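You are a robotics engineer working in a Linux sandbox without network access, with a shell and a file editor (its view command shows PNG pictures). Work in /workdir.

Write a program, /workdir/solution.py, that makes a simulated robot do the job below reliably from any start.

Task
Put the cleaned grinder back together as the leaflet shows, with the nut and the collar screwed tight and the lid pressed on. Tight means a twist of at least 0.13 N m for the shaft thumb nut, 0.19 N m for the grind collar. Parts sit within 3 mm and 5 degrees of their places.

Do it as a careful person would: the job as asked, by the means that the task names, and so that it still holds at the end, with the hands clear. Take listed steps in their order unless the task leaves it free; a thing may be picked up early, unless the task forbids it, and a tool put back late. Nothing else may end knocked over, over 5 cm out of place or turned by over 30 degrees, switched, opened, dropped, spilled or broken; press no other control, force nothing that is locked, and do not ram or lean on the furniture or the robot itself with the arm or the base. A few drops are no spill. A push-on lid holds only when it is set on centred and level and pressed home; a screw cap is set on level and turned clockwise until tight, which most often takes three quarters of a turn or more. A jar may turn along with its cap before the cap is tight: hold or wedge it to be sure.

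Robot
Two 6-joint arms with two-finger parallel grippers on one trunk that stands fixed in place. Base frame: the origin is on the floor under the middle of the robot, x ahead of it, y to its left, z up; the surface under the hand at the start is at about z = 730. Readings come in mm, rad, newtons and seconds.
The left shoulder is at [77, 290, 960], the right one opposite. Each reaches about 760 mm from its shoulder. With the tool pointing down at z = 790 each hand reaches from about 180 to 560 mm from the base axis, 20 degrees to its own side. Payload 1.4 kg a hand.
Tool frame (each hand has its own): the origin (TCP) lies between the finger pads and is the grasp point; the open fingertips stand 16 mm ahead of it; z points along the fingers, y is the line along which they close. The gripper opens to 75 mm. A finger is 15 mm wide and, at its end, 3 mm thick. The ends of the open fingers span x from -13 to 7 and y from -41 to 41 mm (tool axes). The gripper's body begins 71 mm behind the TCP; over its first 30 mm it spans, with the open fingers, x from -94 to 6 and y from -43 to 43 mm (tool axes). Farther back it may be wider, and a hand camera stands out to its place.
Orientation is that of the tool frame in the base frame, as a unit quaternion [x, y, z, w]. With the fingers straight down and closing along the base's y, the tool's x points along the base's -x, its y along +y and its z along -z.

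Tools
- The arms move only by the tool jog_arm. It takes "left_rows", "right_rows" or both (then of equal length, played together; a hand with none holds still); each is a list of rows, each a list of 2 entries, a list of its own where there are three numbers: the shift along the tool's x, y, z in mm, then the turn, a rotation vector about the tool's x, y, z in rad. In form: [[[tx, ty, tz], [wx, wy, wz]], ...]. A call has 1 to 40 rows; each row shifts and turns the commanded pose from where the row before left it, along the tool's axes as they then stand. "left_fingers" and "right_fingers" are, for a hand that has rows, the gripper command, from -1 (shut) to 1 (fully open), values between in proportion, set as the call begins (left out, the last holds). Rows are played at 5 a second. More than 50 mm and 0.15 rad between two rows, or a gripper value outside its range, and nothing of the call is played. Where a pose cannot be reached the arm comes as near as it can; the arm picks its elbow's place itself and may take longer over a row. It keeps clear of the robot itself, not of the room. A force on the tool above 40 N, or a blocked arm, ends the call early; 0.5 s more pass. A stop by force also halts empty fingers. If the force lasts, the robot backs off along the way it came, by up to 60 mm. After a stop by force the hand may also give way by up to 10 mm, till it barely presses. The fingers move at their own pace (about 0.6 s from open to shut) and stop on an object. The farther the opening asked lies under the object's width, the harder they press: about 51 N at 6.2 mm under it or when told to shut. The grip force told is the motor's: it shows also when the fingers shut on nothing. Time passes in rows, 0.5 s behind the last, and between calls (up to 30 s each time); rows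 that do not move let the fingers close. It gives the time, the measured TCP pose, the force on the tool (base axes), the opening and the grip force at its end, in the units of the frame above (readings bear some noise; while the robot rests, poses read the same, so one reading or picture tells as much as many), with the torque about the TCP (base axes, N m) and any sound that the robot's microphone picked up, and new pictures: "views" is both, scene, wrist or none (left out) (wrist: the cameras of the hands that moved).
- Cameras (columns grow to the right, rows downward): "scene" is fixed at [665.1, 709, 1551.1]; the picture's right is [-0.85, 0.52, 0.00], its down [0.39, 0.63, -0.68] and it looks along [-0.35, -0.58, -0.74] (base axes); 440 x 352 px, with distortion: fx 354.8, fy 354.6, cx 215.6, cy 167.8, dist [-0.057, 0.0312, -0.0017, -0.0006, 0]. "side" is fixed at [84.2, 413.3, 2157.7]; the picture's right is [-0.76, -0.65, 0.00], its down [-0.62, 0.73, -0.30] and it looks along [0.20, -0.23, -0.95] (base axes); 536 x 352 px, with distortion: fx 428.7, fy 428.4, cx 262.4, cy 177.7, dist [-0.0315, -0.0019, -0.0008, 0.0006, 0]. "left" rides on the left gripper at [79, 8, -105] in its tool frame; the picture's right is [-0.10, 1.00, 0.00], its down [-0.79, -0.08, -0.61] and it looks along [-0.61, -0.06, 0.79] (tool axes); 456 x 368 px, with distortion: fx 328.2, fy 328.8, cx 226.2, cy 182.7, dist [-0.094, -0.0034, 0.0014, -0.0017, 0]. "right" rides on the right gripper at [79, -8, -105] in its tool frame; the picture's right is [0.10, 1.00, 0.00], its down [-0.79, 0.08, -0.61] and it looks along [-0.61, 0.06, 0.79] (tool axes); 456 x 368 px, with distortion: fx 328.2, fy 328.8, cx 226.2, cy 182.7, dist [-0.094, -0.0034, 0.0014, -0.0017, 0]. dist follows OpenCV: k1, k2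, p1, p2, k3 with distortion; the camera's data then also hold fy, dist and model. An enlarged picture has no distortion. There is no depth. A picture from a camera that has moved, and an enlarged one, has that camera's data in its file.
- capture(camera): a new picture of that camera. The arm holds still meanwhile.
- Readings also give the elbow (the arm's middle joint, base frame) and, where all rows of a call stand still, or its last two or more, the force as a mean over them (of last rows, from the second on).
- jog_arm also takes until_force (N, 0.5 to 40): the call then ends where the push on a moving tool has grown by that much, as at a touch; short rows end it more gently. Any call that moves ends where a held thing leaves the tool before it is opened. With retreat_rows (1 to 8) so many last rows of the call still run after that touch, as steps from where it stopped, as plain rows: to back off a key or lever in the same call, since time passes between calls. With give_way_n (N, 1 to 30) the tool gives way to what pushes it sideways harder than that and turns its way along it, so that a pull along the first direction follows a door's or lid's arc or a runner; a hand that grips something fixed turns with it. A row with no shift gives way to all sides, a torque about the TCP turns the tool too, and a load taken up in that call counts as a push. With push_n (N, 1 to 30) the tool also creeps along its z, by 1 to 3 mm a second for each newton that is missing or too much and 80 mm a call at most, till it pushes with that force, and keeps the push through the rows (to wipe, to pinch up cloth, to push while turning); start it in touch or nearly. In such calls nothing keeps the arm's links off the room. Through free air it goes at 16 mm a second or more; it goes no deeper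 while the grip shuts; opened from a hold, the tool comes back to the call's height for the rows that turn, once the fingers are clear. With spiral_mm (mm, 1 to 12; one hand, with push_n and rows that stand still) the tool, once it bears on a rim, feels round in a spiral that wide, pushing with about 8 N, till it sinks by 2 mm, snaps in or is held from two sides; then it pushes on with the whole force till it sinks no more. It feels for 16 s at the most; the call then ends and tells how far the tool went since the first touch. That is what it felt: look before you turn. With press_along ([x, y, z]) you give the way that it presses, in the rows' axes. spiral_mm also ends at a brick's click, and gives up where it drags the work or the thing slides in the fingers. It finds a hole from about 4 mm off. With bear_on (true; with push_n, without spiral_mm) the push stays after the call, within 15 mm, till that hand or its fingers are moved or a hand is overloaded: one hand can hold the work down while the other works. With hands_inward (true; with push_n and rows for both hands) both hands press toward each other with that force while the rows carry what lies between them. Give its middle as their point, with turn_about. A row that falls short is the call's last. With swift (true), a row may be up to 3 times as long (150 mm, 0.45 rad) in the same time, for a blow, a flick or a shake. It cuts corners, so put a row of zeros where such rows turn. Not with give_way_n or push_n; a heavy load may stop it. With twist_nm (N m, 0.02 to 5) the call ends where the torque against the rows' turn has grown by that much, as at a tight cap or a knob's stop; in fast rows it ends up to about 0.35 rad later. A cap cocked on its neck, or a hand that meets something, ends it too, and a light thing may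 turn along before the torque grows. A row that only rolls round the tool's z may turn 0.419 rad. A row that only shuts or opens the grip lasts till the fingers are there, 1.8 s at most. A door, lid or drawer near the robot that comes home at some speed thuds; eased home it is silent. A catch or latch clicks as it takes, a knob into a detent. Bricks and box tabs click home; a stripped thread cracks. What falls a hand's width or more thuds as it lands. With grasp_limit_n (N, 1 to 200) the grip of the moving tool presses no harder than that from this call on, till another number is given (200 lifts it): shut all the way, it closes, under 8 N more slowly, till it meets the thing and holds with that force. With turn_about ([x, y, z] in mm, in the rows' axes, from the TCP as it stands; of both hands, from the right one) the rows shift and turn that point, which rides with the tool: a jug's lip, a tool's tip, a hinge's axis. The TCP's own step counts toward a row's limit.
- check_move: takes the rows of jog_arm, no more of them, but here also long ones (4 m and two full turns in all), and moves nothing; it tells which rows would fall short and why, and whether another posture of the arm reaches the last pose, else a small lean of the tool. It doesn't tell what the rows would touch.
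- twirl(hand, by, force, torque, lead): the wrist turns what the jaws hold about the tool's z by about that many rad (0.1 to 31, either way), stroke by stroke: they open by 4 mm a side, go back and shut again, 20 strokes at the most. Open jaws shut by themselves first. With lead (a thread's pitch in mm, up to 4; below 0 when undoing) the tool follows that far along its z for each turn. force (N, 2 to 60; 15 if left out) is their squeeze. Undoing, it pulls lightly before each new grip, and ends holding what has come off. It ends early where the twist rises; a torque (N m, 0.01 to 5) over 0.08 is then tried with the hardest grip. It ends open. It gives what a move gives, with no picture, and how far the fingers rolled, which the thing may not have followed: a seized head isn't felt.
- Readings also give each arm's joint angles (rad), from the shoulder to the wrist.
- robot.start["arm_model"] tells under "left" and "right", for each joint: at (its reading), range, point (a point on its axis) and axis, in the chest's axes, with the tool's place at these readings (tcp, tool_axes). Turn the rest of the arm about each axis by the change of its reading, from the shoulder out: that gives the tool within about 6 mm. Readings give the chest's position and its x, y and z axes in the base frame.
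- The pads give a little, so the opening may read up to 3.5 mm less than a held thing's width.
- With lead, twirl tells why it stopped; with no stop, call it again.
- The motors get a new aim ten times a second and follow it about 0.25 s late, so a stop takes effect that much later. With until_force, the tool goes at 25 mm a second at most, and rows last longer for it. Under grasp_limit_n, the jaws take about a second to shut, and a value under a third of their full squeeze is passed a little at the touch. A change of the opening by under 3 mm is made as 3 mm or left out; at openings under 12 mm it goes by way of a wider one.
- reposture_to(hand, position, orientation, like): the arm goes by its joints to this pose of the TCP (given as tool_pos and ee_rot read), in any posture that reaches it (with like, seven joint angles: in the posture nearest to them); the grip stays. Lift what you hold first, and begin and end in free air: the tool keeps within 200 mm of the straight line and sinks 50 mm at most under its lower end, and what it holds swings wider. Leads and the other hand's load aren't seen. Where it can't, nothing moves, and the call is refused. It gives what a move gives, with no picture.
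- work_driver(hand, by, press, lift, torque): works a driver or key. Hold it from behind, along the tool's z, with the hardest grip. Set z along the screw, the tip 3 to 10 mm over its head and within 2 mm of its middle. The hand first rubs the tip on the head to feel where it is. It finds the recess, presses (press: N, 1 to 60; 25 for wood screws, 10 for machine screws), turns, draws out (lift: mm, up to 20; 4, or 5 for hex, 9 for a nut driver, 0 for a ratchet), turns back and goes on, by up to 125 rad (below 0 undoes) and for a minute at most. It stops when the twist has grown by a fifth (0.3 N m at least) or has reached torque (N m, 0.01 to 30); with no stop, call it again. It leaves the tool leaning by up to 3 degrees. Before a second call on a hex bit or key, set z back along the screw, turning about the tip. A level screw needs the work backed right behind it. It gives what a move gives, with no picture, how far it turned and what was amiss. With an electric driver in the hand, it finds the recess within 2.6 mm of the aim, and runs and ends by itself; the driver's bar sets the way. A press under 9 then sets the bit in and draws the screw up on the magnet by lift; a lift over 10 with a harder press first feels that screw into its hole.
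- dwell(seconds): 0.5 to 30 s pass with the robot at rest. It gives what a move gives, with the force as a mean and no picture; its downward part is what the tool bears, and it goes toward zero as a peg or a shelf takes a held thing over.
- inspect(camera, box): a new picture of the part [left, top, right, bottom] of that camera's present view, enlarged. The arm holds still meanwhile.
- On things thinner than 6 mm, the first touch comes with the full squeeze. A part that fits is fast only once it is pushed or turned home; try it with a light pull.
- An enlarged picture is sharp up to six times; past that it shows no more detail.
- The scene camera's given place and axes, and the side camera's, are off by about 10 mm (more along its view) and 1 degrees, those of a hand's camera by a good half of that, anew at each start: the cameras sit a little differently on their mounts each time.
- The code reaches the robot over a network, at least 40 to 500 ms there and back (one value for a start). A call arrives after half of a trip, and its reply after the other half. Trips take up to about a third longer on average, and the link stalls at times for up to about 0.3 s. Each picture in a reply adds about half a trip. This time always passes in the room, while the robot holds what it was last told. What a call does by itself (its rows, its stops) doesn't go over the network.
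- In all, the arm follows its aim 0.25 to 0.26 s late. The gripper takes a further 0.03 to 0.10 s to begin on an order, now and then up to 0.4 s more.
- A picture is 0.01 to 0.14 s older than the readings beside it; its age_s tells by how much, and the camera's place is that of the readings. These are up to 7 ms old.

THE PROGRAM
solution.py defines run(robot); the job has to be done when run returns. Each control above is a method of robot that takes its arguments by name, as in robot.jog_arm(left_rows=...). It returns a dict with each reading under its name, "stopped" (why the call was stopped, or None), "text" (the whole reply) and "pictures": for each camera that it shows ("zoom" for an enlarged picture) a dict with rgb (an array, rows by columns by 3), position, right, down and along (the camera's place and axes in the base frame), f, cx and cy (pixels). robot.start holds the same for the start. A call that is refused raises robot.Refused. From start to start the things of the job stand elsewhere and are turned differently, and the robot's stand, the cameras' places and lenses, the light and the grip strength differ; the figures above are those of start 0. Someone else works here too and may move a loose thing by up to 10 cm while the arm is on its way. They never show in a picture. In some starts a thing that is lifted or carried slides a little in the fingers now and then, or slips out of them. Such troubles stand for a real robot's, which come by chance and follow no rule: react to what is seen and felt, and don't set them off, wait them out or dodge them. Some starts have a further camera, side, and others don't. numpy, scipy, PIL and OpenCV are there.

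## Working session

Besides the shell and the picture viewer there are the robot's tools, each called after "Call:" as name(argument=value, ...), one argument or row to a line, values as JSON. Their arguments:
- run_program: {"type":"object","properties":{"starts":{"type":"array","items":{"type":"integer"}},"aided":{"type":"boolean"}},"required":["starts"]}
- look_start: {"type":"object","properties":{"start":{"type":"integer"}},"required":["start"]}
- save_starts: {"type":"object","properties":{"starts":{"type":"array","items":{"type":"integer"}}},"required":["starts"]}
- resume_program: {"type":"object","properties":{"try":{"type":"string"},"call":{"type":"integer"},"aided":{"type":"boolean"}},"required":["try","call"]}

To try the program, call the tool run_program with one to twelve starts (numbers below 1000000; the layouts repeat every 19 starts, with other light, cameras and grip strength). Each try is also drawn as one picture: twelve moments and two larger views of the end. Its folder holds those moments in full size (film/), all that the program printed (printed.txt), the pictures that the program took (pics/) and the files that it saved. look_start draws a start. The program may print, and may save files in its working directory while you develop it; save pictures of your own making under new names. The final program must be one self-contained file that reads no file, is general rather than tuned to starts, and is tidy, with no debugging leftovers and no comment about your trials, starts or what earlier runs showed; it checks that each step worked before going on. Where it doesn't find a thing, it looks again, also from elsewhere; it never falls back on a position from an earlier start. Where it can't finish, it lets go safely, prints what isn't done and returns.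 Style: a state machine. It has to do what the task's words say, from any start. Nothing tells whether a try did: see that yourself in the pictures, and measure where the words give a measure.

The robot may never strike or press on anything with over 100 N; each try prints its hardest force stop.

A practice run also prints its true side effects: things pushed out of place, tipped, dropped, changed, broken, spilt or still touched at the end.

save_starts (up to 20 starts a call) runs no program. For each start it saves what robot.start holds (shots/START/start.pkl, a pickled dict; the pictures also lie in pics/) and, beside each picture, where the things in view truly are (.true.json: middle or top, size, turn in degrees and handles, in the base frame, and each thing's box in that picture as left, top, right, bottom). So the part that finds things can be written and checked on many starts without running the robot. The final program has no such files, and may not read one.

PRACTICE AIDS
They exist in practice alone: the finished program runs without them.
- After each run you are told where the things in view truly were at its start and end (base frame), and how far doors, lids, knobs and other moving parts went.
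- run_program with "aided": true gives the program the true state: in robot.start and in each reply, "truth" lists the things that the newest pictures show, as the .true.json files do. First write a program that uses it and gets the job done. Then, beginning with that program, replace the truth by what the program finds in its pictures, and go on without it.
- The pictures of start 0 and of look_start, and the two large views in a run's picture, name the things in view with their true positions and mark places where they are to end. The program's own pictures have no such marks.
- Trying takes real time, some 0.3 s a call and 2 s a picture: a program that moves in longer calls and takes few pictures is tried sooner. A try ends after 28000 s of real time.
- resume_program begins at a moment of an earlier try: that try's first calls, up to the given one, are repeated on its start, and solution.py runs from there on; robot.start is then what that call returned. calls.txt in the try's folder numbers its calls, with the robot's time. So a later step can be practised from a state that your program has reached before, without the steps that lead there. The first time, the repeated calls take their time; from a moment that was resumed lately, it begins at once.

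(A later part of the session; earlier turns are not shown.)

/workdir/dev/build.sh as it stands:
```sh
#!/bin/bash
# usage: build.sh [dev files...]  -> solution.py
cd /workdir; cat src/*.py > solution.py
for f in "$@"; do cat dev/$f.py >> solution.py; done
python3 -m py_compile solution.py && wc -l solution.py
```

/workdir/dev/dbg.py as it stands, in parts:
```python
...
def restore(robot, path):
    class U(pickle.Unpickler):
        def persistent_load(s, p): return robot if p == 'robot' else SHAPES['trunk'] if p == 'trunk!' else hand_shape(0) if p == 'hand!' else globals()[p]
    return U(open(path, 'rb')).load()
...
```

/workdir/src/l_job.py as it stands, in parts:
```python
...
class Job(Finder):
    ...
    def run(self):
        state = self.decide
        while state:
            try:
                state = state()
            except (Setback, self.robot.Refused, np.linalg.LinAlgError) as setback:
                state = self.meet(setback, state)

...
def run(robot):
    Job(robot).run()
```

```bash
cd /workdir; cat src/f_arm.py; cat dev/lg.py dev/ol.py
```

```text
# ---------------------------------------------------------------- the arms

class Setback(Exception):
    """A step did not work out; the state machine decides what to do next."""


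def probes(shape):
    """Points on a shape's edges, as balls without size."""
    points = shape.points[::max(1, len(shape.points) // 150)]
    return np.c_[points, np.zeros(len(points))]


def moved(frame, balls):
    return np.c_[apply(frame, balls[:, :3]), balls[:, 3]]


class Arm:
    """One arm: where its hand truly is, and how it is moved.

    `q` are the joint angles as read.  The errors between them and the true pose are the stand's
    shift and turn, an offset for each joint, the sag of four joints, and a drift for the rest.
    """

    DRIFT = np.array([0.8, 0.8, 0.8, 0.002, 0.002, 0.002])
    ERRORS = np.r_[8, 8, 5, 0.015, 0.015, 0.01, 0.002, 0.01, 0.01, 0.05, 0.05, 0.05, 5e-4, 5e-4, 0.005, 0.006, DRIFT]
    SAG = (0.0006, 0.0003, 0.006, 0.015)
    STIFFNESS = np.array([80, 80, 80, 10, 10, 10])
    MASSES = np.array([1.47, 0.98, 0.47, 0.4, 0.7])
    LAG = np.array([2, 4, 5, 3, 3, 3]) * 1e-3
    WIND_UP = np.array([24, 48, 36, 36, 36, 36]) * 1e-3
    GIRTH = [45] * 10 + [55, 48]
    RUN_UP = 22.0

    def __init__(self, robot, side, belief):
        self.robot, self.side, self.belief = robot, side, belief
        self.chain = Chain(robot.start["arm_model"][side], np.round(robot.start["chest position"]))
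        self.span = belief.add(np.r_[np.zeros(12), self.SAG, np.zeros(6)], self.ERRORS)
        self.told = self.aim = self.told_in(robot.start)
        self.adrift, self.play, self.played = True, 0.0, 0
        self.bias = self.sway = np.zeros(3)
        self.load, self.width, self.squash, self.errand, self.spoilt = None, 0.0, 1.0, None, []
        self.read(robot.start)
        belief.constrain(self.jacobian()[:3], apply(inverse(self.frame), self.told[:3, 3]), [5] * 3)
        outward = np.sign(self.chain.base[1])
        self.home = hand_down(self.chain.base * (1, 1, 0) + (300, 130 * outward, 1000), 0.4 * outward, 15 * DEG)
        self.lens = robot.start["pictures"][side]
        mount = inverse(self.told) @ camera_frame(self.lens)
        self.camera = Thing(belief, "camera", mount, (3.6, 3.6, 7.7, 0.007, 0.007, 0.007), self)
        self.fingers = Thing(belief, "fingers", np.eye(4), (0.1, 0.1, 0.1, 0.002, 0.002, 0.002), self)

    def told_in(self, reply):
        return pose(Rotation.from_quat(reply[f"{self.side}_ee_rot"]).as_matrix(), reply[f"{self.side}_tool_pos"])

    def read(self, reply):
        self.angles = reply[f"{self.side}_joint angles"]
        self.gap = float(reply[f"{self.side}_finger_gap"])
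        self.torque = np.array(reply[f"{self.side}_wrist_torque"])
        self.note(self.told_in(reply))

    def note(self, told):
        distance, angle = gap_between(self.told, told)
        if distance + 250 * angle > 0.3:
            self.belief.fade(slice(self.span.stop - 6, self.span.stop),
                             math.exp(-(distance + 250 * angle + 2) / 120), self.DRIFT)
        self.told = told
        self.q, aimed = self.chain.solve(told), self.chain.solve(self.aim)
        if self.q is None:
            self.q = np.array(self.angles)[Chain.JOINTS]
        if aimed is not None and not self.adrift:
            self.play = -0.002 * np.clip((aimed[0] - self.q[0]) / 0.003, -1, 1)

    # The error model

    def weights(self, q):
        """Torques of gravity on the four joints that sag."""
        points, axes, tool = self.chain.links(q)
        wrist = apply(tool, self.chain.wrist)
        centres = np.array([(points[1] + points[2]) / 2, 0.55 * points[2] + 0.45 * points[3],
                            (points[3] + wrist) / 2, wrist, apply(tool, (-44, 0, -100))])
        arms = [self.MASSES[j - 1:] @ (centres[j - 1:] - points[j]) for j in range(1, 5)]
        return (np.cross(arms, -9.81e-3 * UP) * axes[1:5]).sum(axis=1)

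    def bend(self, q):
        errors = self.belief.mean[self.span]
        return errors[6:12] + np.r_[self.play, errors[12:16] * self.weights(q), 0]

    def ends(self):
        """The errors before and behind the joints, as poses."""
        errors, base = self.belief.mean[self.span], self.chain.base
        return shift(*base) @ twist(errors[:6]) @ shift(*-base), twist(errors[16:])

    def frame_at(self, q):
        stand, drift = self.ends()
        return stand @ self.chain.forward(q + self.bend(q)) @ drift

    @property
    def frame(self):
        return self.frame_at(self.q)

    def joints_for(self, frame):
        """The readings at which the hand truly has this pose; None out of reach."""
        stand, drift = self.ends()
        true = self.chain.solve(inverse(stand) @ frame @ inverse(drift))
        return None if true is None else true - self.bend(true - self.belief.mean[self.span][6:12])

    def strain(self, frames, pitch, least=0.05):
        """How awkward each of a stack of poses is for a hand that should lean by `pitch`; infinite if it is impossible."""
        stand, drift = self.ends()
        q = self.chain.solve_all(inverse(stand) @ frames @ inverse(drift)) - self.belief.mean[self.span][6:12]
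        slack, (back, side, along) = self.chain.slack(q), frames[:, 2, :3].T
        lean = np.arctan2(-back, -along)
        costs = (0.35 * np.abs(q[:, 5]) + 0.4 * np.abs(q[:, 4] - math.pi / 2) + 5 * np.maximum(0, 0.2 - slack)
                 + 2 * np.abs(side) + 1.15 * np.abs(lean - pitch) + 2 * np.maximum(0, np.abs(lean) - 0.6))
        for failed in self.spoilt:
            turned_by = 3 - (frames[:, :3, :3] * failed[:3, :3]).sum(axis=(1, 2))
            costs += 1.2 * np.exp(-8 * turned_by) * (np.linalg.norm(frames[:, :3, 3] - failed[:3, 3], axis=1) < 100)
        return np.where((slack > least) & (along < -0.34) & (np.abs(side) < 0.55), costs, np.inf)

    def jacobian(self):
        points, axes, tool = self.chain.links(self.q + self.bend(self.q))
        joints = adjoint(inverse(tool)) @ np.c_[np.cross(points, axes), axes].T
        result = np.zeros((6, len(self.belief.mean)))
        result[:, self.span] = np.c_[adjoint(inverse(tool) @ shift(*self.chain.base)), joints,
                                     joints[:, 1:5] * self.weights(self.q), np.eye(6)]
        return result

    def balls(self, q, gap=None, frame=None):
        """The arm as balls (x, y, z, radius): coarse and as read, or, given a gap, with the true hand in detail."""
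        points, _, tool = self.chain.links(q)
        frame = tool if gap is None else frame
        links = np.vstack([np.linspace(points[1], points[2], 6), np.linspace(points[2], points[3], 6)[1:], points[4]])
        hand = COARSE_HAND if gap is None else hand_balls(round(gap))
        return np.vstack([np.c_[links, self.GIRTH], moved(frame, hand)])

    def load_balls(self):
        return moved(self.load.local, probes(self.load.shape)) if self.load else None

    # Moving

    def rows(self, aims):
        """Rows of jog_arm through these commanded poses, and the pose after each."""
        rows, poses = [], [self.aim]
        for aim in aims:
            start = poses[-1]
            distance, angle = gap_between(start, aim)
            count = max(1, math.ceil(distance / 48), math.ceil(angle / 0.145))
            for k in range(count):
                poses.append(between(start, aim, (k + 1) / count))
                step = untwist(inverse(poses[-2]) @ poses[-1])
                rows.append([step[:3].tolist(), step[3:].tolist()])
        return rows, poses[1:]

    def jog(self, aims, gap=None, **options):
        """Play commanded poses.  Returns the last reply; `adrift` tells that the aim is no longer known."""
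        rows, poses = self.rows(aims)
        self.played += len(rows)
        if gap is not None:
            options[f"{self.side}_fingers"] = float(np.clip(gap / 37.5 - 1, -1, 1))
        for i in range(0, len(rows), 40):
            reply = self.robot.jog_arm(**{f"{self.side}_rows": rows[i:i + 40]}, **options)
            cut_short = bool(reply["stopped"]) or "out of reach" in reply["text"]
            self.aim = poses[:i + 40][-1]
            self.adrift = self.adrift or cut_short or "push_n" in options
            self.read(reply)
            if cut_short or "push_n" in options:
                self.aim = self.told
                break
        return reply

    def follow(self, path, gap=None, **options):
        """Play joint angles; a move that is cut short is a setback."""
        reply = self.jog([self.chain.forward(q) for q in path], gap, **options)
        if reply["stopped"] or "out of reach" in reply["text"]:
            raise Setback(f"the {self.side} arm was stopped: {reply['stopped'] or 'out of reach'}")

    def paced(self, path):
        """A closely spaced path thinned to rows as long as allowed, slowing toward both ends."""
        path = np.vstack([self.q, path])
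        poses = [self.chain.forward(q) for q in path]
        lengths = np.cumsum([0] + [max(np.divide(gap_between(a, b), (46, 0.14))) for a, b in zip(poses, poses[1:])])
        marks = np.cumsum(np.r_[0.5, np.ones(math.ceil(lengths[-1] + 0.1) - 1), 0.4, 0.15, 0])
        return np.array([np.interp(marks * lengths[-1] / marks[-1], lengths, joint) for joint in path.T]).T

    def objection(self, path):
        """Why the robot would not go through these joint angles; empty if it would."""
        poses = [self.aim] + [self.chain.forward(q) for q in path[::math.ceil(len(path) / 40)]]
        steps = [untwist(inverse(a) @ b) for a, b in zip(poses, poses[1:])]
        try:
            reply = self.robot.check_move(**{f"{self.side}_rows": [[s[:3].tolist(), s[3:].tolist()] for s in steps]})
        except self.robot.Refused:
            return ""
        return reply.get(f"{self.side} hand would fall short") or ""

    def regain(self):
        """In free air: make sure of the commanded pose, which is lost at a stop and creeps over many rows."""
        if self.adrift or self.played > 150:
            self.aim = self.told if self.adrift else self.aim
            try:
                self.read(self.robot.reposture_to(
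                    hand=self.side, position=self.aim[:3, 3].tolist(), like=list(self.angles),
                    orientation=Rotation.from_matrix(self.aim[:3, :3]).as_quat().tolist()))
                self.adrift, self.played = False, 0
            except self.robot.Refused:
                pass

    def grip(self, gap, force=200):
        self.jog([self.aim], gap, grasp_limit_n=force)

    def line(self, goal, way, heights):
        """Joint angles for poses that lie back from a goal by these heights."""
        path = [self.joints_for(shift(*(np.asarray(way) * height)) @ goal) for height in heights]
        if min(self.chain.slack(q) for q in path) < 0:
            raise Setback(f"the {self.side} arm cannot reach there")

    def glide(self, goal, way, gain, **options):
        """Come in to a pose against the direction `way`, with each joint turning one way so that its lag repeats.

        What the hand misses by is made up for in the next glide.
        """
        shares = np.array([0.5, 1, 1, 0.7, 0.4, 0.15, 0, 0, 0])
        path = self.line(shift(*self.bias) @ goal, way, self.RUN_UP * np.array([0.7, 1, 1, 0.85, 0.7, 0.5, 0.3, 0.12, 0]))
        signs = np.where(path[-1] - path[1] > -2e-3, 1, -1)
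        extra = signs * np.maximum(self.WIND_UP - signs * (path[-1] - path[1]), 0)
        self.follow(path - shares[:, None] * extra + signs * self.LAG, **options)
        self.bias = np.clip(self.bias + gain * np.clip(goal[:3, 3] - self.frame[:3, 3], -4, 4), -6, 6)

    def advance(self, goal, step=3.0, **options):
        """Go straight on to a pose near by, keeping the lag that the joints have."""
        count = math.ceil(gap_between(self.frame, goal)[0] / step)
        offset = goal[:3, 3] - self.frame[:3, 3]
        path = self.line(self.frame, offset, np.arange(count + 1) / count)
        self.follow(path[1:] - path[0] + self.chain.solve(self.aim), **options)

    def settle(self, goal, gaps, within):
        """Bring an empty hand to a pose near by.  Going from one gap to the other shakes the joints free of friction."""
        for _ in range(4):
            aim = shift(*self.bias) @ goal
            count = math.ceil(gap_between(self.frame, aim)[0] / 8 + 0.01)
            self.follow(self.line(aim, self.frame[:3, 3] - aim[:3, 3], np.arange(count)[::-1] / count), gaps[0])
            self.grip(gaps[1])
            miss = goal[:3, 3] - self.frame[:3, 3]
            if norm(miss @ goal[:3, :3] * (1, 0.5, 1)) < within:
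                break
            self.bias = np.clip(self.bias + 0.5 * miss, -5, 5)
            within *= 1.15

    def line_up(self, goal, way, height, within, look=lambda: None, **options):
        """Come to rest at a height over goal(), at most `within` to its side, with the joints ready to go on."""
        looked = None
        for gain in (0.8, 0.5, 0.4, 0.4):
            self.glide(shift(*(height * way)) @ goal(), way, gain, **options)
            if looked is None or gap_between(looked, self.frame)[0] > 3:
                looked = self.frame
                look()
            if norm(np.cross(goal()[:3, 3] - self.frame[:3, 3], way)) < within:
                break
            within *= 1.25

    def slide(self, offset, step=10.0, gap=None, **options):
        """Move straight by an offset in the base frame."""
        count = math.ceil(norm(offset) / step)
        path = self.line(self.frame, offset, np.arange(1, count + 1) / count)
        self.follow(path + self.LAG * np.clip((path[-1] - self.q) / 0.01, -1, 1), gap, **options)

    def wiggle(self, goal, reach, force):
        """Press with a force at a pose while circling ever wider, till the hand sinks or truly strays by `reach`.

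        What the hand ends aside by is made up for in the next wiggle.
        """
        lean, start, way = self.lean(PAD, force), self.frame[:3, 3], unit(force)

        def circle(radii):
            angles = heading(self.frame[:3, 3] - start) + 0.9 * np.arange(len(radii))
            self.follow([self.line(shift(*self.sway) @ goal, (math.cos(a), math.sin(a), 0), [r])[0] + lean
                         for a, r in zip(angles, radii)])

        for radius in (2.5, 3.7, 4.8, 6, 7):
            circle([radius] * 9)
            gone = self.frame[:3, 3] - start
            if gone @ way > 1.5 or norm(np.cross(gone, way)) > reach:
                break
        circle(np.linspace(radius, 0, 10))
        self.sway = np.clip(self.sway + 0.7 * np.cross(np.cross(way, goal[:3, 3] - self.frame[:3, 3]), way), -4, 4)

    def lean(self, point, force):
        """How far the joints are told to go on so that a point of the hand presses with a force."""
        points, axes, _ = self.chain.links(self.q)
        torques = (np.cross(apply(self.told, point) - points, force) * axes).sum(axis=1) / 1000
        return torques * (1 / self.STIFFNESS + np.r_[0, self.SAG, 0])
import sys,glob,re
run,pat=sys.argv[1],sys.argv[2] if len(sys.argv)>2 else ''
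f=sorted(glob.glob('/workdir/runs/%s'%run))[-1]+'/dbg.txt'; L=open(f).read().split('\n')
if pat:
    i=next(k for k,l in enumerate(L) if re.search(pat,l)); n=int(sys.argv[3]) if len(sys.argv)>3 else 60
    L=L[i+min(n,0):i+max(n,1)]
for l in L:
    if re.search(r'pic\d+ . (body|fingers) 0\.',l): continue
    l=re.sub(r'\s+',' ',l).replace('[ ','[').replace('moved(cam)','mv').replace('np.float64','')
    l=re.sub(r'(-?\d+\.\d)\d+',r'\1',l) if not re.search('pic|misfit|locate|lag',l) else l
    print(l[:190])
exec(open('/workdir/dev/load.py').read())
class Fake:
    class Refused(Exception): pass
    def check_move(s,**k): return {}
def restore(path):
    class U(pickle.Unpickler):
        def persistent_load(s, p): return Fake() if p == 'robot' else SHAPES['trunk'] if p == 'trunk!' else hand_shape(0) if p == 'hand!' else globals()[p]
    return U(open('/workdir/runs/'+path, 'rb')).load()
def place_arm(arm,F,gap=None):
    arm.adrift=True; arm.note(arm.chain.forward(arm.joints_for(F))); arm.aim=arm.told
    if gap is not None: arm.gap=gap
def why(b,arm,q,load=True):
    F=arm.frame_at(q); balls=arm.balls(q,arm.gap,F); n=len(balls)
    if arm.load: balls=np.vstack([balls,moved(F,arm.load_balls())])
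    out=[]
    for t in b.things:
        if t is arm.load: continue
        d=t.shape.distance(apply(inverse(t.frame),balls[:,:3]),70)-balls[:,3]
        if d.min()<14: out.append('%s %.1f %s'%(t.kind,d.min(),'load' if d.argmin()>=n else 'link%d'%d.argmin() if d.argmin()<12 else 'hand'))
    return out,'robot %.0f alone %.0f slack %.2f'%(b.room(arm).from_robot(q),b.room(arm,alone=True).from_robot(q),arm.chain.slack(q))
```

```bash
cd /workdir; for s in 2 4 5; do grep -n "CHECKPOINT 14" runs/040_start$s/dbg.txt; done; cat src/j_fasten.py; cat dev/e_common.py | head -120
```

```text
1205:CHECKPOINT 14 call 899
1177:CHECKPOINT 14 call 859
1236:CHECKPOINT 14 call 920


# ---------------------------------------------------------------- screwing and pressing

@dataclass
class Thread:
    """A thread's lead and the grip that turns it.

    Near its end it is turned in pieces; it is tight once the wrist has lagged by so much more than usual so often.
    """

    lead: float
    force: float
    piece: float
    lag: float
    times: int


THREADS = {"nut": Thread(1.25, 200, 0.45, 1.15 * DEG, 4), "collar": Thread(1.5, 35, 0.24, 2.2 * DEG, 2)}
TIP = np.array([5.0, 0.0, 16.0])


def longest_run(flags):
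    """First and last index of the longest stretch of true flags; None if there is none."""
    runs = [list(group) for flag, group in itertools.groupby(range(len(flags)), flags.__getitem__) if flag]
    return max(((run[0], run[-1]) for run in runs), key=lambda ends: ends[1] - ends[0], default=None)


class Fastener(Fitter):
    """Turning and pressing along the shaft, with a hand that may have to lean to get there."""

    def on_shaft(self, part, local, angle, height):
        """The pose of a hand that holds a part so, at an angle and a height over its seat."""
        return self.body.frame @ shift(*RECIPES[part.kind].seat) @ shift(z=height) @ spin(z=angle) @ local

    def stroke_ends(self, arm, part, local, heights):
        """The angles from and to which a hand can turn a part clockwise; None if it cannot."""
        room, opening = self.room(arm, [part], alone=True), RECIPES[part.kind].width + 10
        radial = heading(-apply(inverse(self.body.frame), arm.chain.base)) - heading(local[:3, 1]) + TURN / 4
        angles = radial + np.linspace(1.2, -1.2, 21)
        run = longest_run([all(room.at(self.on_shaft(part, local, angle, height), opening, cap=2, slack=0.07) > 1
                               for height in heights) for angle in angles])
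        return run and (angles[run[0]], angles[run[1]])

    def turn(self, arm, part, local, angles, heights, **options):
        """Swing the hand about the shaft from one angle and height to another."""
        shares = np.linspace(0, 1, 2 + int(abs(angles[1] - angles[0]) / 0.135))
        path = [arm.joints_for(shift(*arm.bias) @ self.on_shaft(part, local, np.interp(share, (0, 1), angles),
                                                                np.interp(share, (0, 1), heights)))
                for share in np.r_[shares[1:-1], 1 - 0.3 * shares[1], 1]]
        if min(map(arm.chain.slack, path)) < 0:
            raise Setback(f"the {arm.side} arm cannot turn the {part.kind}")
        if min(map(self.room(arm).from_robot, path)) < 30:
            self.park(self.other(arm))
        arm.jog([arm.chain.forward(q) for q in path], **options)

    def lag(self, arm):
        """How far the hand trails a clockwise turn about the shaft."""
        return float(rotvec(arm.told @ inverse(arm.aim)) @ self.body.frame[:3, 2])

    def plan_strokes(self, part):
        """The arm, its hold and the ends of its strokes for screwing a part on."""
        recipe, choices = RECIPES[part.kind], []
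        for arm in self.arms:
            for pitch in range(5, 55, 5):
                local = recipe.grips[0][1] @ spin(y=math.pi - pitch * DEG) @ shift(*-PAD)
                ends = self.stroke_ends(arm, part, local, (0, recipe.rest, recipe.rest + 15 + Arm.RUN_UP))
                if ends and ends[0] - ends[1] > 0.5:
                    choices.append((ends[0] - ends[1] - pitch / 25, len(choices), arm, local, ends))
                    if ends[0] - ends[1] > 2:
                        break
        if not choices:
            raise Setback(f"no hand can turn the {part.kind}")
        return max(choices)[2:]

    def stroke(self, arm, part, local, ends, height, hard):
        """Grip a part, turn it clockwise and let go.  Returns the angle reached and the wrist's last lag.

        With a lag given as `hard` it goes in pieces, and ends at the first that is as hard.
        """
        recipe, thread = RECIPES[part.kind], THREADS[part.kind]
        sink = 4 if height > recipe.rest - 0.6 else 0
        arm.grip(0, thread.force)
        if abs(arm.gap - recipe.width + 1) > 4:
            raise Setback(f"the fingers missed the {part.kind}")
        marks = np.linspace(*ends, 1 + math.ceil((ends[0] - ends[1]) / thread.piece) if hard else 2)
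        heights = np.maximum(height - thread.lead * (ends[0] - marks) / TURN, 0) - sink
        for k in range(1, len(marks)):
            self.turn(arm, part, local, marks[k - 1:k + 1], heights[k - 1:k + 1], **({} if hard else {"twist_nm": 0.4}))
            lag = None if arm.adrift else self.lag(arm)
            if lag is None or hard and lag > hard:
                break
        arm.follow([arm.q])
        arm.grip(recipe.width + 10)
        return wrap(heading((inverse(self.body.frame) @ arm.frame @ inverse(local))[:3, 0]) - marks[k]) + marks[k], lag

    def screw(self, part):
        """Screw a part on, stroke by stroke, till the wrist is wound up against it time and again."""
        recipe, thread = RECIPES[part.kind], THREADS[part.kind]
        arm, local, ends = self.plan_strokes(part)
        seat, way, gaps = shift(*recipe.seat), self.body.frame[:3, 2], (recipe.width + 14, recipe.width + 5)

        def height():
            return max(self.offset(part, seat)[0][2], 0)

        def start():
            return self.on_shaft(part, local, ends[0], height())

        self.travel(arm, shift(*(30 * way)) @ start(), recipe.width)
        arm.settle(shift(*(15 * way)) @ start(), gaps[::-1], 2.5)
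        self.compare(arm, part)
        arm.settle(start(), gaps, 1.5)
        easy, turned, looked, tight, stopped = [0.7 * DEG], 0.0, 0.0, 0, False
        for _ in range(round((recipe.rest / thread.lead + 4) * TURN / (ends[0] - ends[1])) + 2 * thread.times):
            near = stopped or tight or height() < 0.9 + thread.lead * (ends[0] - ends[1]) / TURN
            hard = min(np.median(easy), 1.2 * DEG) + thread.lag if near else None
            reached, lag = self.stroke(arm, part, local, ends, height(), hard)
            stopped = lag is None
            if not stopped and not near:
                easy.append(lag)
            tight += not stopped and bool(near) and lag > hard
            if tight == thread.times:
                return self.leave(arm, way, 35)
            turned += ends[0] - reached
            lower = max(height() - thread.lead * (ends[0] - reached) / TURN, 0)
            part.put(self.body.frame @ seat @ shift(z=lower), (0.2, 0.2, 0.6, 0.01, 0.01, 1), self.body)
            arm.regain()
            self.turn(arm, part, local, (reached, ends[0]), (lower, lower))
            if near or turned - looked > 0.9 * TURN:
                looked = turned
                self.body.loosen((0.5, 0.5, 0.05, 0.001, 0.001, 0.01))
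                if self.compare(arm, part) is False:
                    raise Setback(f"the {part.kind} does not follow its thread")
            if norm(start()[:3, 3] - arm.frame[:3, 3]) > 3:
                arm.settle(start(), gaps, 2.2)
        raise Setback(f"the {part.kind} does not get tight")

    def press(self, part, force):
        """Press on the middle of a part's top with the shut fingertips."""
        way, choices = self.body.frame[:3, 2], []
        top = apply(part.local, (0, 0, part.shape.high[2]))
        for arm, pitch in itertools.product(self.arms, np.arange(5, 65, 5) * DEG):
            local = hand_down(top, heading(-apply(inverse(self.body.frame), arm.chain.base)), pitch) @ shift(*-TIP)
            room = self.room(arm, [part], alone=True)
            if all(room.at(shift(*(h * way)) @ self.body.frame @ local, 0, slack=0.1) > 3 for h in (-5, 10 + arm.RUN_UP)):
                choices.append((pitch, len(choices), arm, local))
        if not choices:
            raise Setback(f"no hand can press the {part.kind}")
        _, _, arm, local = min(choices)
        self.travel(arm, shift(*((10 + arm.RUN_UP) * way)) @ self.body.frame @ local, 0)
        arm.line_up(lambda: self.body.frame @ local, way, 10, 1.5, lambda: self.compare(arm, part))
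        arm.advance(shift(*(-3 * way)) @ self.body.frame @ local)
        touch, lean = arm.chain.solve(arm.aim), arm.lean(TIP, -force * way)
        shares = np.linspace(0, 1, 13)[1:]
        reply = arm.jog([arm.chain.forward(touch + share * lean) for share in np.r_[shares, 1, 1, 1]])
        if not arm.adrift:
            arm.follow([touch + share * lean for share in 1 - shares])
        arm.slide(30 * way)
        return reply

LIMIT = 600
class Timeout(BaseException): pass
def watchdog(seconds):
    import threading, signal, sys
    def hard():
        print('WATCHDOG hard exit'); sys.stdout.flush(); os._exit(3)
    t = threading.Timer(seconds + 60, hard); t.daemon = True; t.start()
    try:
        def h(*a): raise Timeout()
        signal.signal(signal.SIGALRM, h); signal.alarm(int(seconds))
    except ValueError: print('no alarm')
    return t
def run(robot):
    t = watchdog(LIMIT); robot = Spy(robot)
    try: work(robot)
    except (Exception, Timeout): print(traceback.format_exc()); say(traceback.format_exc().split('\n')[-2][:200])
    save_log(); say(stamp()); t.cancel()
```

```bash
cd /workdir; grep -n "def restore" -A14 dev/*.py | head -50; cat > dev/x.py <<'E'
LIMIT = 2400
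STOP_AFTER = None
SAVE_SEARCH = False
def work(robot):
    j = restore(robot, '/workdir/runs/040_start2/cp_14.pkl')
    for a in j.arms: a.squash = 1.0
    j.run()
E
dev/build.sh dbg e_common e_job x
```

```text
dev/dbg.py:96:def restore(robot, path):
dev/dbg.py-97-    class U(pickle.Unpickler):
dev/dbg.py-98-        def persistent_load(s, p): return robot if p == 'robot' else SHAPES['trunk'] if p == 'trunk!' else hand_shape(0) if p == 'hand!' else globals()[p]
dev/dbg.py-99-    return U(open(path, 'rb')).load()
dev/dbg.py-100-traced(Fastener, 'lag', lambda s, r, t, arm: once('%.2f T %s gap %.1f' % (r / DEG, arm.torque, arm.gap)))
dev/dbg.py-101-traced(Fastener, 'plan_strokes', lambda s, r, t, part: '%.1fs %s pitch %.0f range %.2f' % (t, r[0].side, angle_between(r[1][:3, 2], -UP) / DEG, r[2][0] - r[2][1]))
dev/dbg.py-102-traced(Fastener, 'turn', lambda s, r, t, arm, part, local, angles, heights, *a, **k: '%s %s %s pad %s bias %s %s' % (np.array(angles), np.array(heights), a, apply(inverse(s.body.frame) @ arm.frame, PAD), arm.bias, truth_of(part.kind)))
dev/dbg.py-103-def truth_of(kind): return [(t['centre'], t['yaw'], t['tilt']) for t in DBG['truth'] or [] if t['name'] == NAMES[kind]]
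dev/dbg.py-104-DBG['wrench'] = []
dev/dbg.py-105-_read = Arm.read
dev/dbg.py-106-def read_dbg(self, reply):
dev/dbg.py-107-    _read(self, reply)
dev/dbg.py-108-    if not self.adrift: DBG['wrench'].append((self.side, self.chain.solve(self.aim), self.q, reply[self.side + '_contact_force'], self.torque))
dev/dbg.py-109-Arm.read = read_dbg
dev/dbg.py-110-def save_log(): pickle.dump(DBG['log'], open('log.pkl', 'wb')); pickle.dump(DBG['wrench'], open('wrench.pkl', 'wb'))
--
dev/ol.py:5:def restore(path):
dev/ol.py-6-    class U(pickle.Unpickler):
dev/ol.py-7-        def persistent_load(s, p): return Fake() if p == 'robot' else SHAPES['trunk'] if p == 'trunk!' else hand_shape(0) if p == 'hand!' else globals()[p]
dev/ol.py-8-    return U(open('/workdir/runs/'+path, 'rb')).load()
dev/ol.py-9-def place_arm(arm,F,gap=None):
dev/ol.py-10-    arm.adrift=True; arm.note(arm.chain.forward(arm.joints_for(F))); arm.aim=arm.told
dev/ol.py-11-    if gap is not None: arm.gap=gap
dev/ol.py-12-def why(b,arm,q,load=True):
dev/ol.py-13-    F=arm.frame_at(q); balls=arm.balls(q,arm.gap,F); n=len(balls)
dev/ol.py-14-    if arm.load: balls=np.vstack([balls,moved(F,arm.load_balls())])
dev/ol.py-15-    out=[]
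dev/ol.py-16-    for t in b.things:
dev/ol.py-17-        if t is arm.load: continue
dev/ol.py-18-        d=t.shape.distance(apply(inverse(t.frame),balls[:,:3]),70)-balls[:,3]
dev/ol.py-19-        if d.min()<14: out.append('%s %.1f %s'%(t.kind,d.min(),'load' if d.argmin()>=n else 'link%d'%d.argmin() if d.argmin()<12 else 'hand'))
2948 solution.py
```

Call:
resume_program(
  try="040_start2",
  call=899,
  aided=true,
)

```text
start 2: the program ran to its end; ended at 2068 s after 294 calls; force stops 0; side effects: gr lid is still touched; picture: runs/041_start2/film.png
truly, at the start (base frame, mm): blue grinder body middle [336.0, -18.0, 822.0], turned -105.0 degrees; catch cup middle [499.0, 49.0, 769.0], turned -75.0 degrees; grinder chute middle [257.0, 111.0, 741.0], turned -151.0 degrees; brass sweeper middle [609.0, 326.0, 746.0], turned 51.0 degrees; cone burr middle [598.0, 236.0, 748.0], turned -168.0 degrees; white spacer middle [430.0, 370.0, 750.0], turned -90.0 degrees; carrier spring middle [426.0, 240.0, 747.0], turned 47.0 degrees; carrier spring middle [488.0, 166.0, 747.0], turned -54.0 degrees; carrier spring middle [435.0, 164.0, 747.0], turned -15.0 degrees; red burr carrier middle [550.0, 165.0, 752.0], turned -90.0 degrees; ring burr middle [482.0, 381.0, 751.0], turned 176.0 degrees; orange bean guard middle [603.0, -283.0, 755.0], turned -24.0 degrees; blue hopper middle [324.0, -309.0, 758.0], turned -168.0 degrees; rubber bellows middle [479.0, -175.0, 759.0], turned 61.0 degrees; shaft thumb nut middle [547.0, 401.0, 746.0], turned -128.0 degrees; grind collar middle [365.0, -155.0, 762.0], turned -90.0 degrees
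truly, at the end (base frame, mm): blue grinder body middle [335.0, -17.0, 822.0], turned -105.0 degrees; catch cup middle [288.0, -4.0, 785.0], turned 154.0 degrees; grinder chute middle [302.0, -8.0, 841.0], turned -105.0 degrees; brass sweeper middle [368.0, -27.0, 874.0], turned -1.0 degrees; cone burr middle [367.0, -27.0, 888.0], turned 154.0 degrees; white spacer middle [366.0, -26.0, 898.0], turned -154.0 degrees; carrier spring middle [343.0, -51.0, 873.0], turned 53.0 degrees; carrier spring middle [401.0, -36.0, 877.0], turned -3.0 degrees; carrier spring middle [359.0, 7.0, 873.0], turned -62.0 degrees; red burr carrier middle [372.0, -28.0, 886.0], turned -106.0 degrees; ring burr middle [366.0, -26.0, 892.0], turned 177.0 degrees; orange bean guard middle [365.0, -26.0, 921.0], turned 19.0 degrees; blue hopper middle [365.0, -26.0, 935.0], turned -119.0 degrees; rubber bellows middle [364.0, -26.0, 966.0], turned 86.0 degrees; shaft thumb nut middle [366.0, -26.0, 906.0], turned 154.0 degrees; grind collar middle [366.0, -26.0, 902.0], turned -119.0 degrees
! lid: the lid does not go in [c191 t1871 r3556]
<run_path>.Timeout
[c294 t2065 r4389]
```

```bash
cd /workdir; python3 dev/lg.py 041_start2 | cut -c1-170 | head -230
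```

```text
== choose None [c0 t0 r1989]
CHECKPOINT 14 call 0
== fetch bellows [c0 t0 r1989]
 plan_grasp 0.0s ('right', 0.6, 7.4, 21.4, 'pitch 25/25', 'pad [-6.2 23.4 33.5 ]')
 pic1 r bellows 0.71/543 mv [0.2 0.5 -0.9] err [-1.8 -2.3 0.8] tilt 0.2/0
 plan_grasp 0.0s ('right', 0.6, 7.4, 21.4, 'pitch 25/25', 'pad [-6.2 23.4 33.5 ]')
 grip ((21.4),) -> 21.1 read-aim [-0.4 -0.6 3.7]
 grip ((21.4),) -> 21.1 read-aim [-0.0 -0.3 3.9]
 grip ((21.4),) -> 21.1 read-aim [0.8 0.3 4.6]
 settle miss [-0.8 -0.8 -1.7] bias [0.1 0.3 -2.9]
 pic2 r bellows 0.67/492 mv [-0.2 -0.3 -0.8] err [-1.9 -2.5 0.9] tilt 0.2/0
 grip ((12.4),) -> 12.0 read-aim [-0.1 -0.4 3.0]
 settle miss [0.0 0.3 -0.1] bias [0.1 0.3 -2.9]
 grip (0, 20) -> 4.5 read-aim [0.0 -0.4 3.1]
== seat bellows [c13 t1525 r2001]
 pic3 r body FAIL mv [0. 0. 0.] err [-0.4 -2.9 1.1] tilt 3.7/4
 pic3 r collar 0.74/181 mv [-0.4 -0.6 -0.7] err [-0.2 -3. 1.4] tilt 3.7/4
 pic3 r hopper 0.68/432 mv [0.1 0.5 -0.2] err [0.1 -2.4 0.6] tilt 4.1/4
 pic3 r bellows 0.71/427 mv [-0.3 -0.7 -0.8] err [-0.6 -2.9 1.5] tilt 3.8/4
 glide miss [1.6 -0.2 1.3] bias [1.3 -0.2 1.0]
 pic4 r body FAIL mv [0. 0. 0.] err [-0.4 -3. 1.1] tilt 3.8/4
 pic4 r collar 0.75/164 mv [-1.1 -0.4 -0.4] err [-0.1 -3.1 1.4] tilt 3.7/4
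 pic4 r hopper 0.64/270 mv [-0.1 0.6 -0.1] err [0.2 -2.4 0.7] tilt 4.0/4
 pic4 r bellows 0.72/428 mv [0. -0. 0.] err [-0.3 -3.7 0.8] tilt 3.5/3
 pic5 l body FAIL mv [0. 0. 0.] err [-0.4 -3.1 1.1] tilt 3.8/4
 pic5 l collar 0.53/174 mv [-1.2 -0.5 -0.6] err [-0.3 -3.2 1.4] tilt 3.7/4
 pic5 l hopper 0.67/271 mv [0.3 0.7 -0.3] err [0.2 -2.4 0.9] tilt 3.9/4
 pic5 l bellows 0.50/429 mv [1. -0.8 0.1] err [0.5 -3.1 1.4] tilt 3.3/3
 glide miss [-1.3 2.0 0.9] bias [0.6 0.7 1.5]
 pic6 r body FAIL mv [0. 0. 0.] err [-0.5 -3. 1.1] tilt 3.7/4
 pic6 r collar 0.72/160 mv [0.2 -0.3 -0.1] err [-0.3 -3. 1.4] tilt 3.7/4
 pic6 r hopper 0.66/287 mv [0. 0.4 -0. ] err [0.1 -2.3 1.1] tilt 3.9/4
 pic6 r bellows 0.65/435 mv [-0.1 -0.1 -0.2] err [0.6 -2.7 0.5] tilt 3.5/3
 pic7 l body FAIL mv [0. 0. 0.] err [-0.5 -3.1 1.1] tilt 3.7/4
 pic7 l collar 0.54/146 mv [0. 0. -0.3] err [-0.3 -3. 1.4] tilt 3.7/4
 pic7 l hopper 0.62/305 mv [0.1 -0.2 0.1] err [0.2 -2.2 1. ] tilt 3.9/4
 pic7 l bellows FAIL mv [0. 0. 0.] err [0.6 -2.7 0.6] tilt 3.5/3
 glide miss [-1.0 0.3 -0.0] bias [0.2 0.9 1.4]
 offset [0.3 -0.8 8.9] tilt 0.6
 advance miss [-0.5 -0.2 -2.0]
 offset [0.6 -0.1 4.4] tilt 0.1
 wiggle miss [-1.1 1.1 3.2]
 offset [0.1 -1.6 0.2] tilt 0.4
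 advance miss [-1.2 1.2 -0.8]
 offset [0.3 -2.0 -0.1 ] tilt 0.4
 pic8 r body FAIL mv [0. 0. 0.] err [-0.5 -3. 1.1] tilt 3.7/4
 pic8 r collar 0.71/177 mv [0.2 -0.6 -0.2] err [-0.3 -3. 1.4] tilt 3.7/4
 pic8 r hopper 0.71/236 mv [-0.1 0.4 -0.2] err [0.2 -2.2 1.1] tilt 3.9/4
 pic8 r bellows 0.75/380 mv [-0.1 0.3 -0.3] err [0.2 -3.2 1.3] tilt 4.5/4
 pic9 l body FAIL mv [0. 0. 0.] err [-0.5 -3.1 1.1] tilt 3.8/4
 pic9 l collar 0.54/138 mv [-0. 0. -0.1] err [-0.3 -3.1 1.4] tilt 3.7/4
 pic9 l hopper 0.61/266 mv [0.1 0. -0. ] err [0.2 -2.2 1.1] tilt 3.9/4
 pic9 l bellows 0.50/431 mv [0.6 -0.1 -0.2] err [0.7 -2.8 1.2] tilt 4.3/4
 offset [0.9 -2.7 0.5] tilt 0.6
 glide miss [1.7 -1.3 0.0] bias [1.6 -0.1 1.4]
 pic10 r body FAIL mv [0. 0. 0.] err [-0.5 -3. 1.1] tilt 3.8/4
 pic10 r collar 0.72/174 mv [-1.1 -0.1 -0.1] err [-0.3 -3.1 1.4] tilt 3.7/4
 pic10 r hopper 0.65/301 mv [-0.1 0.2 -0.2] err [0.2 -2.2 1.1] tilt 3.9/4
 pic10 r bellows 0.69/430 mv [0. -0.1 0. ] err [0.1 -2.8 1.2] tilt 3.4/3
 pic11 l body FAIL mv [0. 0. 0.] err [-0.5 -3.1 1.1] tilt 3.8/4
 pic11 l collar 0.53/133 mv [-0. 0. -0.1] err [-0.3 -3. 1.4] tilt 3.7/4
 pic11 l hopper 0.60/289 mv [-0.1 -0.1 0.1] err [0.2 -2.2 1.1] tilt 3.9/4
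 pic11 l bellows FAIL mv [0. 0. 0.] err [0.1 -2.7 1.2] tilt 3.4/3
 glide miss [-1.5 -0.3 -0.0] bias [0.8 -0.3 1.4]
 pic12 r body FAIL mv [0. 0. 0.] err [-0.5 -3.1 1.1] tilt 3.8/4
 pic12 r collar 0.73/169 mv [-0.5 -0.2 -0.1] err [-0.3 -3.1 1.4] tilt 3.7/4
 pic12 r hopper 0.58/329 mv [-0.1 0. -0. ] err [0.3 -2.2 1.1] tilt 3.9/4
 pic12 r bellows 0.66/428 mv [0. -0.1 0.1] err [0.4 -2.3 0.9] tilt 3.4/3
 pic13 l body FAIL mv [0. 0. 0.] err [-0.5 -3.1 1.1] tilt 3.8/4
 pic13 l collar 0.54/129 mv [-0. -0. -0.] err [-0.3 -3.1 1.4] tilt 3.7/4
 pic13 l hopper 0.61/306 mv [-0. -0. 0.1] err [0.3 -2.2 1.1] tilt 3.9/4
 pic13 l bellows FAIL mv [0. 0. 0.] err [0.4 -2.3 0.9] tilt 3.4/3
 glide miss [0.0 1.3 1.5] bias [0.9 0.2 2.1 ]
 glide miss [-0.9 0.8 0.0] bias [0.5 0.6 2.1]
 offset [0. -1.0 8.7] tilt 0.6
 advance miss [-1.3 0.3 -2.5]
 offset [1.0 -0.8 4.8] tilt 0.3
 wiggle miss [-0.3 -0.8 3.5]
 offset [0.3 0.4 0.3] tilt 0.4
 advance miss [-0.6 -0.2 -1.4]
 offset [0.7 -0.3 0.4] tilt 0.2
 pic14 r body FAIL mv [0. 0. 0.] err [-0.5 -3.1 1.1] tilt 3.8/4
 pic14 r collar 0.64/184 mv [1.7 -0.5 -0.1] err [-0.4 -3. 1.4] tilt 3.7/4
 pic14 r hopper 0.71/244 mv [0. 0.4 -0.3] err [0.2 -2.2 1.1] tilt 4.0/4
 pic14 r bellows 0.74/378 mv [0.3 0.2 0.6] err [0.2 -1.4 0.7] tilt 4.5/4
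 pic15 l body FAIL mv [0. 0. 0.] err [-0.6 -3. 1.1] tilt 3.8/4
 pic15 l collar 0.54/140 mv [-0.2 -0. -0.1] err [-0.4 -3. 1.4] tilt 3.8/4
 pic15 l hopper 0.59/257 mv [-0.1 0. -0. ] err [0.1 -2.2 1.1] tilt 4.0/4
 pic15 l bellows 0.49/416 mv [-0.6 0.8 -0.2] err [-0.3 -1.8 1.3] tilt 4.0/4
 offset [0.4 -1.4 0.7] tilt 0.3
 grip (13,) -> 12.6 read-aim [0.8 0.1 0.2]
== check bellows [c52 t1599 r2245]
 pic16 l body FAIL mv [0. 0. 0.] err [-0.5 -3. 1.1] tilt 3.8/4
 pic16 l collar 0.49/192 mv [-0. 0. 0.1] err [-0.3 -3. 1.4] tilt 3.8/4
 pic16 l hopper 0.70/257 mv [-0.1 0.1 0.2] err [0.2 -2.2 1.1] tilt 4.0/4
 pic16 l bellows 0.61/525 mv [-0.4 0.7 -0.3] err [0.3 -2.1 1.2] tilt 3.7/4
 pic17 r body FAIL mv [0. 0. 0.] err [-0.5 -3. 1.1] tilt 3.8/4
 pic17 r collar 0.73/202 mv [-0.6 -0.3 -0.4] err [-0.3 -3.1 1.4] tilt 3.8/4
 pic17 r hopper 0.86/192 mv [-0.1 0. -0.2] err [0.2 -2.3 1.1] tilt 4.0/4
 pic17 r bellows 0.79/506 mv [0.1 -0.1 -0. ] err [0.2 -2.1 1.2] tilt 3.8/4
 confirm True
 offset [-0.4 0.1 0.7] tilt 0.1
 misfit 0.29 true [([0.9, 1.4, 209.8], 4)]
 misfit 0.29 true [([0.9, 1.4, 209.8], 4)]
The bellows is in its place.
== choose None [c54 t1599 r2247]
CHECKPOINT 15 call 54
== fetch lid [c54 t1599 r2247]
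 plan_grasp 0.0s ('right', 0.6, 57.0, 71.0, 'pitch 16/15', 'pad [0. 0. 12.5]')
 pic18 r lid 0.52/449 mv [-0.3 -0.1 -0.1] no truth
 plan_grasp 0.0s ('right', 0.5, 57.0, 71.0, 'pitch 15/15', 'pad [0. 0. 12.5]')
 grip (np.int64(71),) -> 71.1 read-aim [2.2 0.0 3.5]
 grip (np.int64(71),) -> 71.1 read-aim [1.6 -0.1 2.1 ]
 settle miss [-0.5 0.1 -0.3] bias [-1.0 0.1 -1.7]
 grip (np.int64(62),) -> 62.1 read-aim [0.4 0.2 1.5]
 settle miss [0.5 -0.6 0.2] bias [-1.0 0.1 -1.7]
 grip (0, 200) -> 56.4 read-aim [0.4 -0.0 1.5]
== seat lid [c65 t1617 r2256]
 pic19 r body FAIL mv [0. 0. 0.] err [-0.5 -3.1 1. ] tilt 3.8/4
 pic19 r hopper 0.87/194 mv [-0.2 -0.7 -0.6] err [0.2 -2.3 1.1] tilt 3.9/4
 pic19 r bellows 0.76/379 mv [0.1 0.1 -0.3] err [0.1 -2.2 1.2] tilt 3.8/4
 pic19 r lid 0.52/374 mv [0. -0.5 0.6] no truth
 glide miss [1.5 0.5 1.7] bias [1.2 0.4 1.4]
 pic20 r body FAIL mv [0. 0. 0.] err [-0.5 -3.2 1. ] tilt 3.8/4
 pic20 r hopper 0.92/162 mv [-0.6 -0.2 -0.3] err [0.2 -2.4 1.1] tilt 3.9/4
 pic20 r bellows 0.83/218 mv [-0. -0.2 -0.1] err [0.1 -2.3 1.2] tilt 3.8/4
 pic20 r lid 0.51/373 mv [0. -0. 0.2] no truth
 pic21 l body FAIL mv [0. 0. 0.] err [-0.5 -3.2 1.1] tilt 3.8/4
 pic21 l hopper 0.77/50 mv [-0. 0.1 -0.1] err [0.2 -2.4 1.1] tilt 3.9/4
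 pic21 l bellows 0.69/258 mv [0. -0.1 -0.1] err [0.1 -2.2 1.1] tilt 3.8/4
 pic21 l lid FAIL mv [0. 0. 0.] no truth
 glide miss [-2.9 0.8 0.0] bias [-0.2 0.8 1.4]
 pic22 r body FAIL mv [0. 0. 0.] err [-0.5 -3.2 1.1] tilt 3.8/4
 pic22 r hopper 0.90/155 mv [-1. 0. -0.] err [0.2 -2.4 1.2] tilt 3.9/4
 pic22 r bellows 0.72/256 mv [-0. -0.1 -0.1] err [0.1 -2.3 1.1] tilt 3.8/4
 pic22 r lid 0.48/372 mv [0. -0. -0.] no truth
 pic23 l body FAIL mv [0. 0. 0.] err [-0.5 -3.2 1.1] tilt 3.8/4
 pic23 l hopper 0.78/45 mv [0. 0.1 -0.1] err [0.2 -2.4 1.2] tilt 3.9/4
 pic23 l bellows 0.65/268 mv [0.1 -0. -0.1] err [0.2 -2.2 1. ] tilt 3.8/4
 pic23 l lid FAIL mv [0. 0. 0.] no truth
 glide miss [1.1 -1.0 -0.1] bias [0.1 0.3 1.3]
 pic24 r body FAIL mv [0. 0. 0.] err [-0.5 -3.2 1.1] tilt 3.8/4
 pic24 r hopper 0.92/154 mv [0.7 0.1 -0. ] err [0.1 -2.4 1.2] tilt 3.9/4
 pic24 r bellows 0.78/257 mv [0.1 0.1 -0.1] err [0.1 -2.2 1. ] tilt 3.8/4
 pic24 r lid 0.51/373 mv [0. -0. 0.1] no truth
 pic25 l body FAIL mv [0. 0. 0.] err [-0.5 -3.2 1.1] tilt 3.8/4
 pic25 l hopper 0.82/42 mv [0. 0.1 -0.1] err [0.1 -2.4 1.2] tilt 3.9/4
 pic25 l bellows 0.70/267 mv [0. -0. -0.1] err [0.1 -2.1 1. ] tilt 3.8/4
 pic25 l lid FAIL mv [0. 0. 0.] no truth
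 glide miss [0.4 0.4 0.2] bias [0.3 0.5 1.4]
 offset [-0.7 0.2 9.7] tilt 0.5
 advance miss [-0.2 0.8 -0.7]
 offset [-0.7 -0.5 4.1] tilt 0.4
 advance miss [-0.0 0.5 -3.8]
 offset [-0.4 -0.5 3.8] tilt 0.2
 wiggle miss [0.5 0.1 -0.8]
 offset [-0.4 0.4 3.7] tilt 0.1
 wiggle miss [-0.2 1.1 -0.9]
 offset [-0.8 -0.8 3.6] tilt 0.2
 pic26 r body FAIL mv [0. 0. 0.] err [-0.5 -3.2 1.1] tilt 3.8/4
 pic26 r hopper 0.79/180 mv [-1.3 -0.8 -0.4] err [0.2 -2.5 1.2] tilt 3.9/4
 pic26 r bellows 0.81/215 mv [-0. 0. -0.1] err [0.2 -2.2 1. ] tilt 3.8/4
 pic26 r lid 0.51/355 mv [0. 0. 0.1] no truth
 pic27 l body FAIL mv [0. 0. 0.] err [-0.5 -3.3 1.1] tilt 3.8/4
 pic27 l hopper 0.81/46 mv [0. 0.1 -0.1] err [0.2 -2.5 1.2] tilt 3.9/4
 pic27 l bellows 0.58/208 mv [0. 0. -0.] err [0.2 -2.2 0.9] tilt 3.8/4
 pic27 l lid FAIL mv [0. 0. 0.] no truth
 offset [-0.4 0.1 3.9] tilt 0.3
 glide miss [0.7 0.6 0.7] bias [0.9 1.0 2.1 ]
 pic28 r body FAIL mv [0. 0. 0.] err [-0.5 -3.3 1.1] tilt 3.8/4
 pic28 r hopper 0.92/165 mv [-0.1 -0.3 -0.2] err [0.1 -2.5 1.2] tilt 3.9/4
 pic28 r bellows 0.84/222 mv [-0. 0.1 -0.2] err [0.2 -2.3 0.9] tilt 3.8/4
 pic28 r lid 0.52/371 mv [-0. 0. 0.1] no truth
 pic29 l body FAIL mv [0. 0. 0.] err [-0.5 -3.3 1.1] tilt 3.8/4
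 pic29 l hopper 0.70/47 mv [-0. 0. -0.1] err [0.1 -2.5 1.2] tilt 3.9/4
 pic29 l bellows 0.71/262 mv [-0. 0. 0.] err [0.1 -2.2 0.9] tilt 3.8/4
 pic29 l lid FAIL mv [0. 0. 0.] no truth
 glide miss [0.1 -1.6 -0.6] bias [1.0 0.2 1.7]
 glide miss [0.2 0.5 -0.1] bias [1.1 0.4 1.7]
 offset [-0.7 0.0 10.1] tilt 0.5
 advance miss [0.2 0.2 -2.9]
 offset [-0.4 -0.0 6.4] tilt 0.2
 wiggle miss [0.9 -0.8 1.3 ]
 offset [0.1 1.3 4.2] tilt 0.2
 advance miss [-0.2 0.1 -3.7]
 offset [0.0 -0.5 3.7] tilt 0.0
 wiggle miss [0.0 0.1 -1.3]
 offset [-0.0 0.0 4.0] tilt 0.4
 wiggle miss [0.1 1.0 -0.9]
 offset [-0.9 -0.3 3.9] tilt 0.3
 pic30 r body FAIL mv [0. 0. 0.] err [-0.5 -3.3 1.1] tilt 3.8/4
 pic30 r hopper 0.85/175 mv [-0.9 -0.9 -0.4] err [0.1 -2.6 1.2] tilt 3.9/4
 pic30 r bellows 0.83/216 mv [0.1 0.1 -0.3] err [0.1 -2.3 0.9] tilt 3.8/4
 pic30 r lid 0.51/357 mv [0. 0. 0.] no truth
 pic31 l body FAIL mv [0. 0. 0.] err [-0.5 -3.4 1.1] tilt 3.8/4
 pic31 l hopper 0.67/50 mv [-0. 0. -0.] err [0.1 -2.6 1.2] tilt 3.9/4
 pic31 l bellows 0.53/220 mv [-0. -0.1 -0. ] err [0.1 -2.3 0.9] tilt 3.8/4
 pic31 l lid FAIL mv [0. 0. 0.] no truth
 offset [-0.5 0.2 4.2 ] tilt 0.2
 glide miss [1.4 -0.7 0.0] bias [2.3 -0.1 1.7]
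 pic32 r body FAIL mv [0. 0. 0.] err [-0.5 -3.4 1.1] tilt 3.8/4
 pic32 r hopper 0.91/165 mv [0.4 0.1 0. ] err [0.1 -2.6 1.2] tilt 3.9/4
 pic32 r bellows 0.83/248 mv [0. 0.1 -0.3] err [0.1 -2.3 0.9] tilt 3.8/4
 pic32 r lid 0.51/370 mv [0. 0. 0.1] no truth
 pic33 l body FAIL mv [0. 0. 0.] err [-0.5 -3.3 1.1] tilt 3.8/4
 pic33 l hopper 0.67/48 mv [-0. 0.1 -0. ] err [0.1 -2.6 1.2] tilt 3.9/4
 pic33 l bellows 0.71/264 mv [-0. -0. -0.] err [0.1 -2.3 0.9] tilt 3.8/4
 pic33 l lid FAIL mv [0. 0. 0.] no truth
 glide miss [-1.9 2.7 -1.1] bias [1.3 1.2 1.2]
 pic34 r body FAIL mv [0. 0. 0.] err [-0.5 -3.3 1.1] tilt 3.8/4
 pic34 r hopper 0.90/150 mv [-1. -0.2 0.1] err [0.1 -2.6 1.2] tilt 3.9/4
 pic34 r bellows 0.79/253 mv [0. 0.1 -0.2] err [0.1 -2.3 0.9] tilt 3.8/4
 pic34 r lid 0.50/370 mv [-0. -0. -0.1] no truth
 pic35 l body FAIL mv [0. 0. 0.] err [-0.5 -3.4 1.1] tilt 3.8/4
 pic35 l hopper 0.67/49 mv [0. 0. -0.] err [0.1 -2.6 1.2] tilt 3.9/4
 pic35 l bellows 0.65/281 mv [-0. -0. 0.] err [0.1 -2.3 0.9] tilt 3.8/4
 pic35 l lid FAIL mv [0. 0. 0.] no truth
 glide miss [-0.6 0.7 -0.8] bias [1.1 1.5 0.8]
 offset [-0.6 -0.8 10.7] tilt 0.7
 advance miss [-1.0 0.2 -3.0]
 offset [0.2 -1.1 6.4] tilt 0.5
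 wiggle miss [0.5 -0.1 1.1]
 offset [-0.5 0.7 4.2] tilt 0.7
 advance miss [0.6 -0.0 -3.7]
 offset [-0.3 0.3 3.7] tilt 0.4
 wiggle miss [0.1 -0.2 -1.0]
 offset [0.1 0.3 3.8] tilt 0.3
 wiggle miss [-0.6 0.5 -1.0]
 offset [-0.0 -0.8 3.8] tilt 0.3
 pic36 r body FAIL mv [0. 0. 0.] err [-0.5 -3.4 1.1] tilt 3.8/4
```

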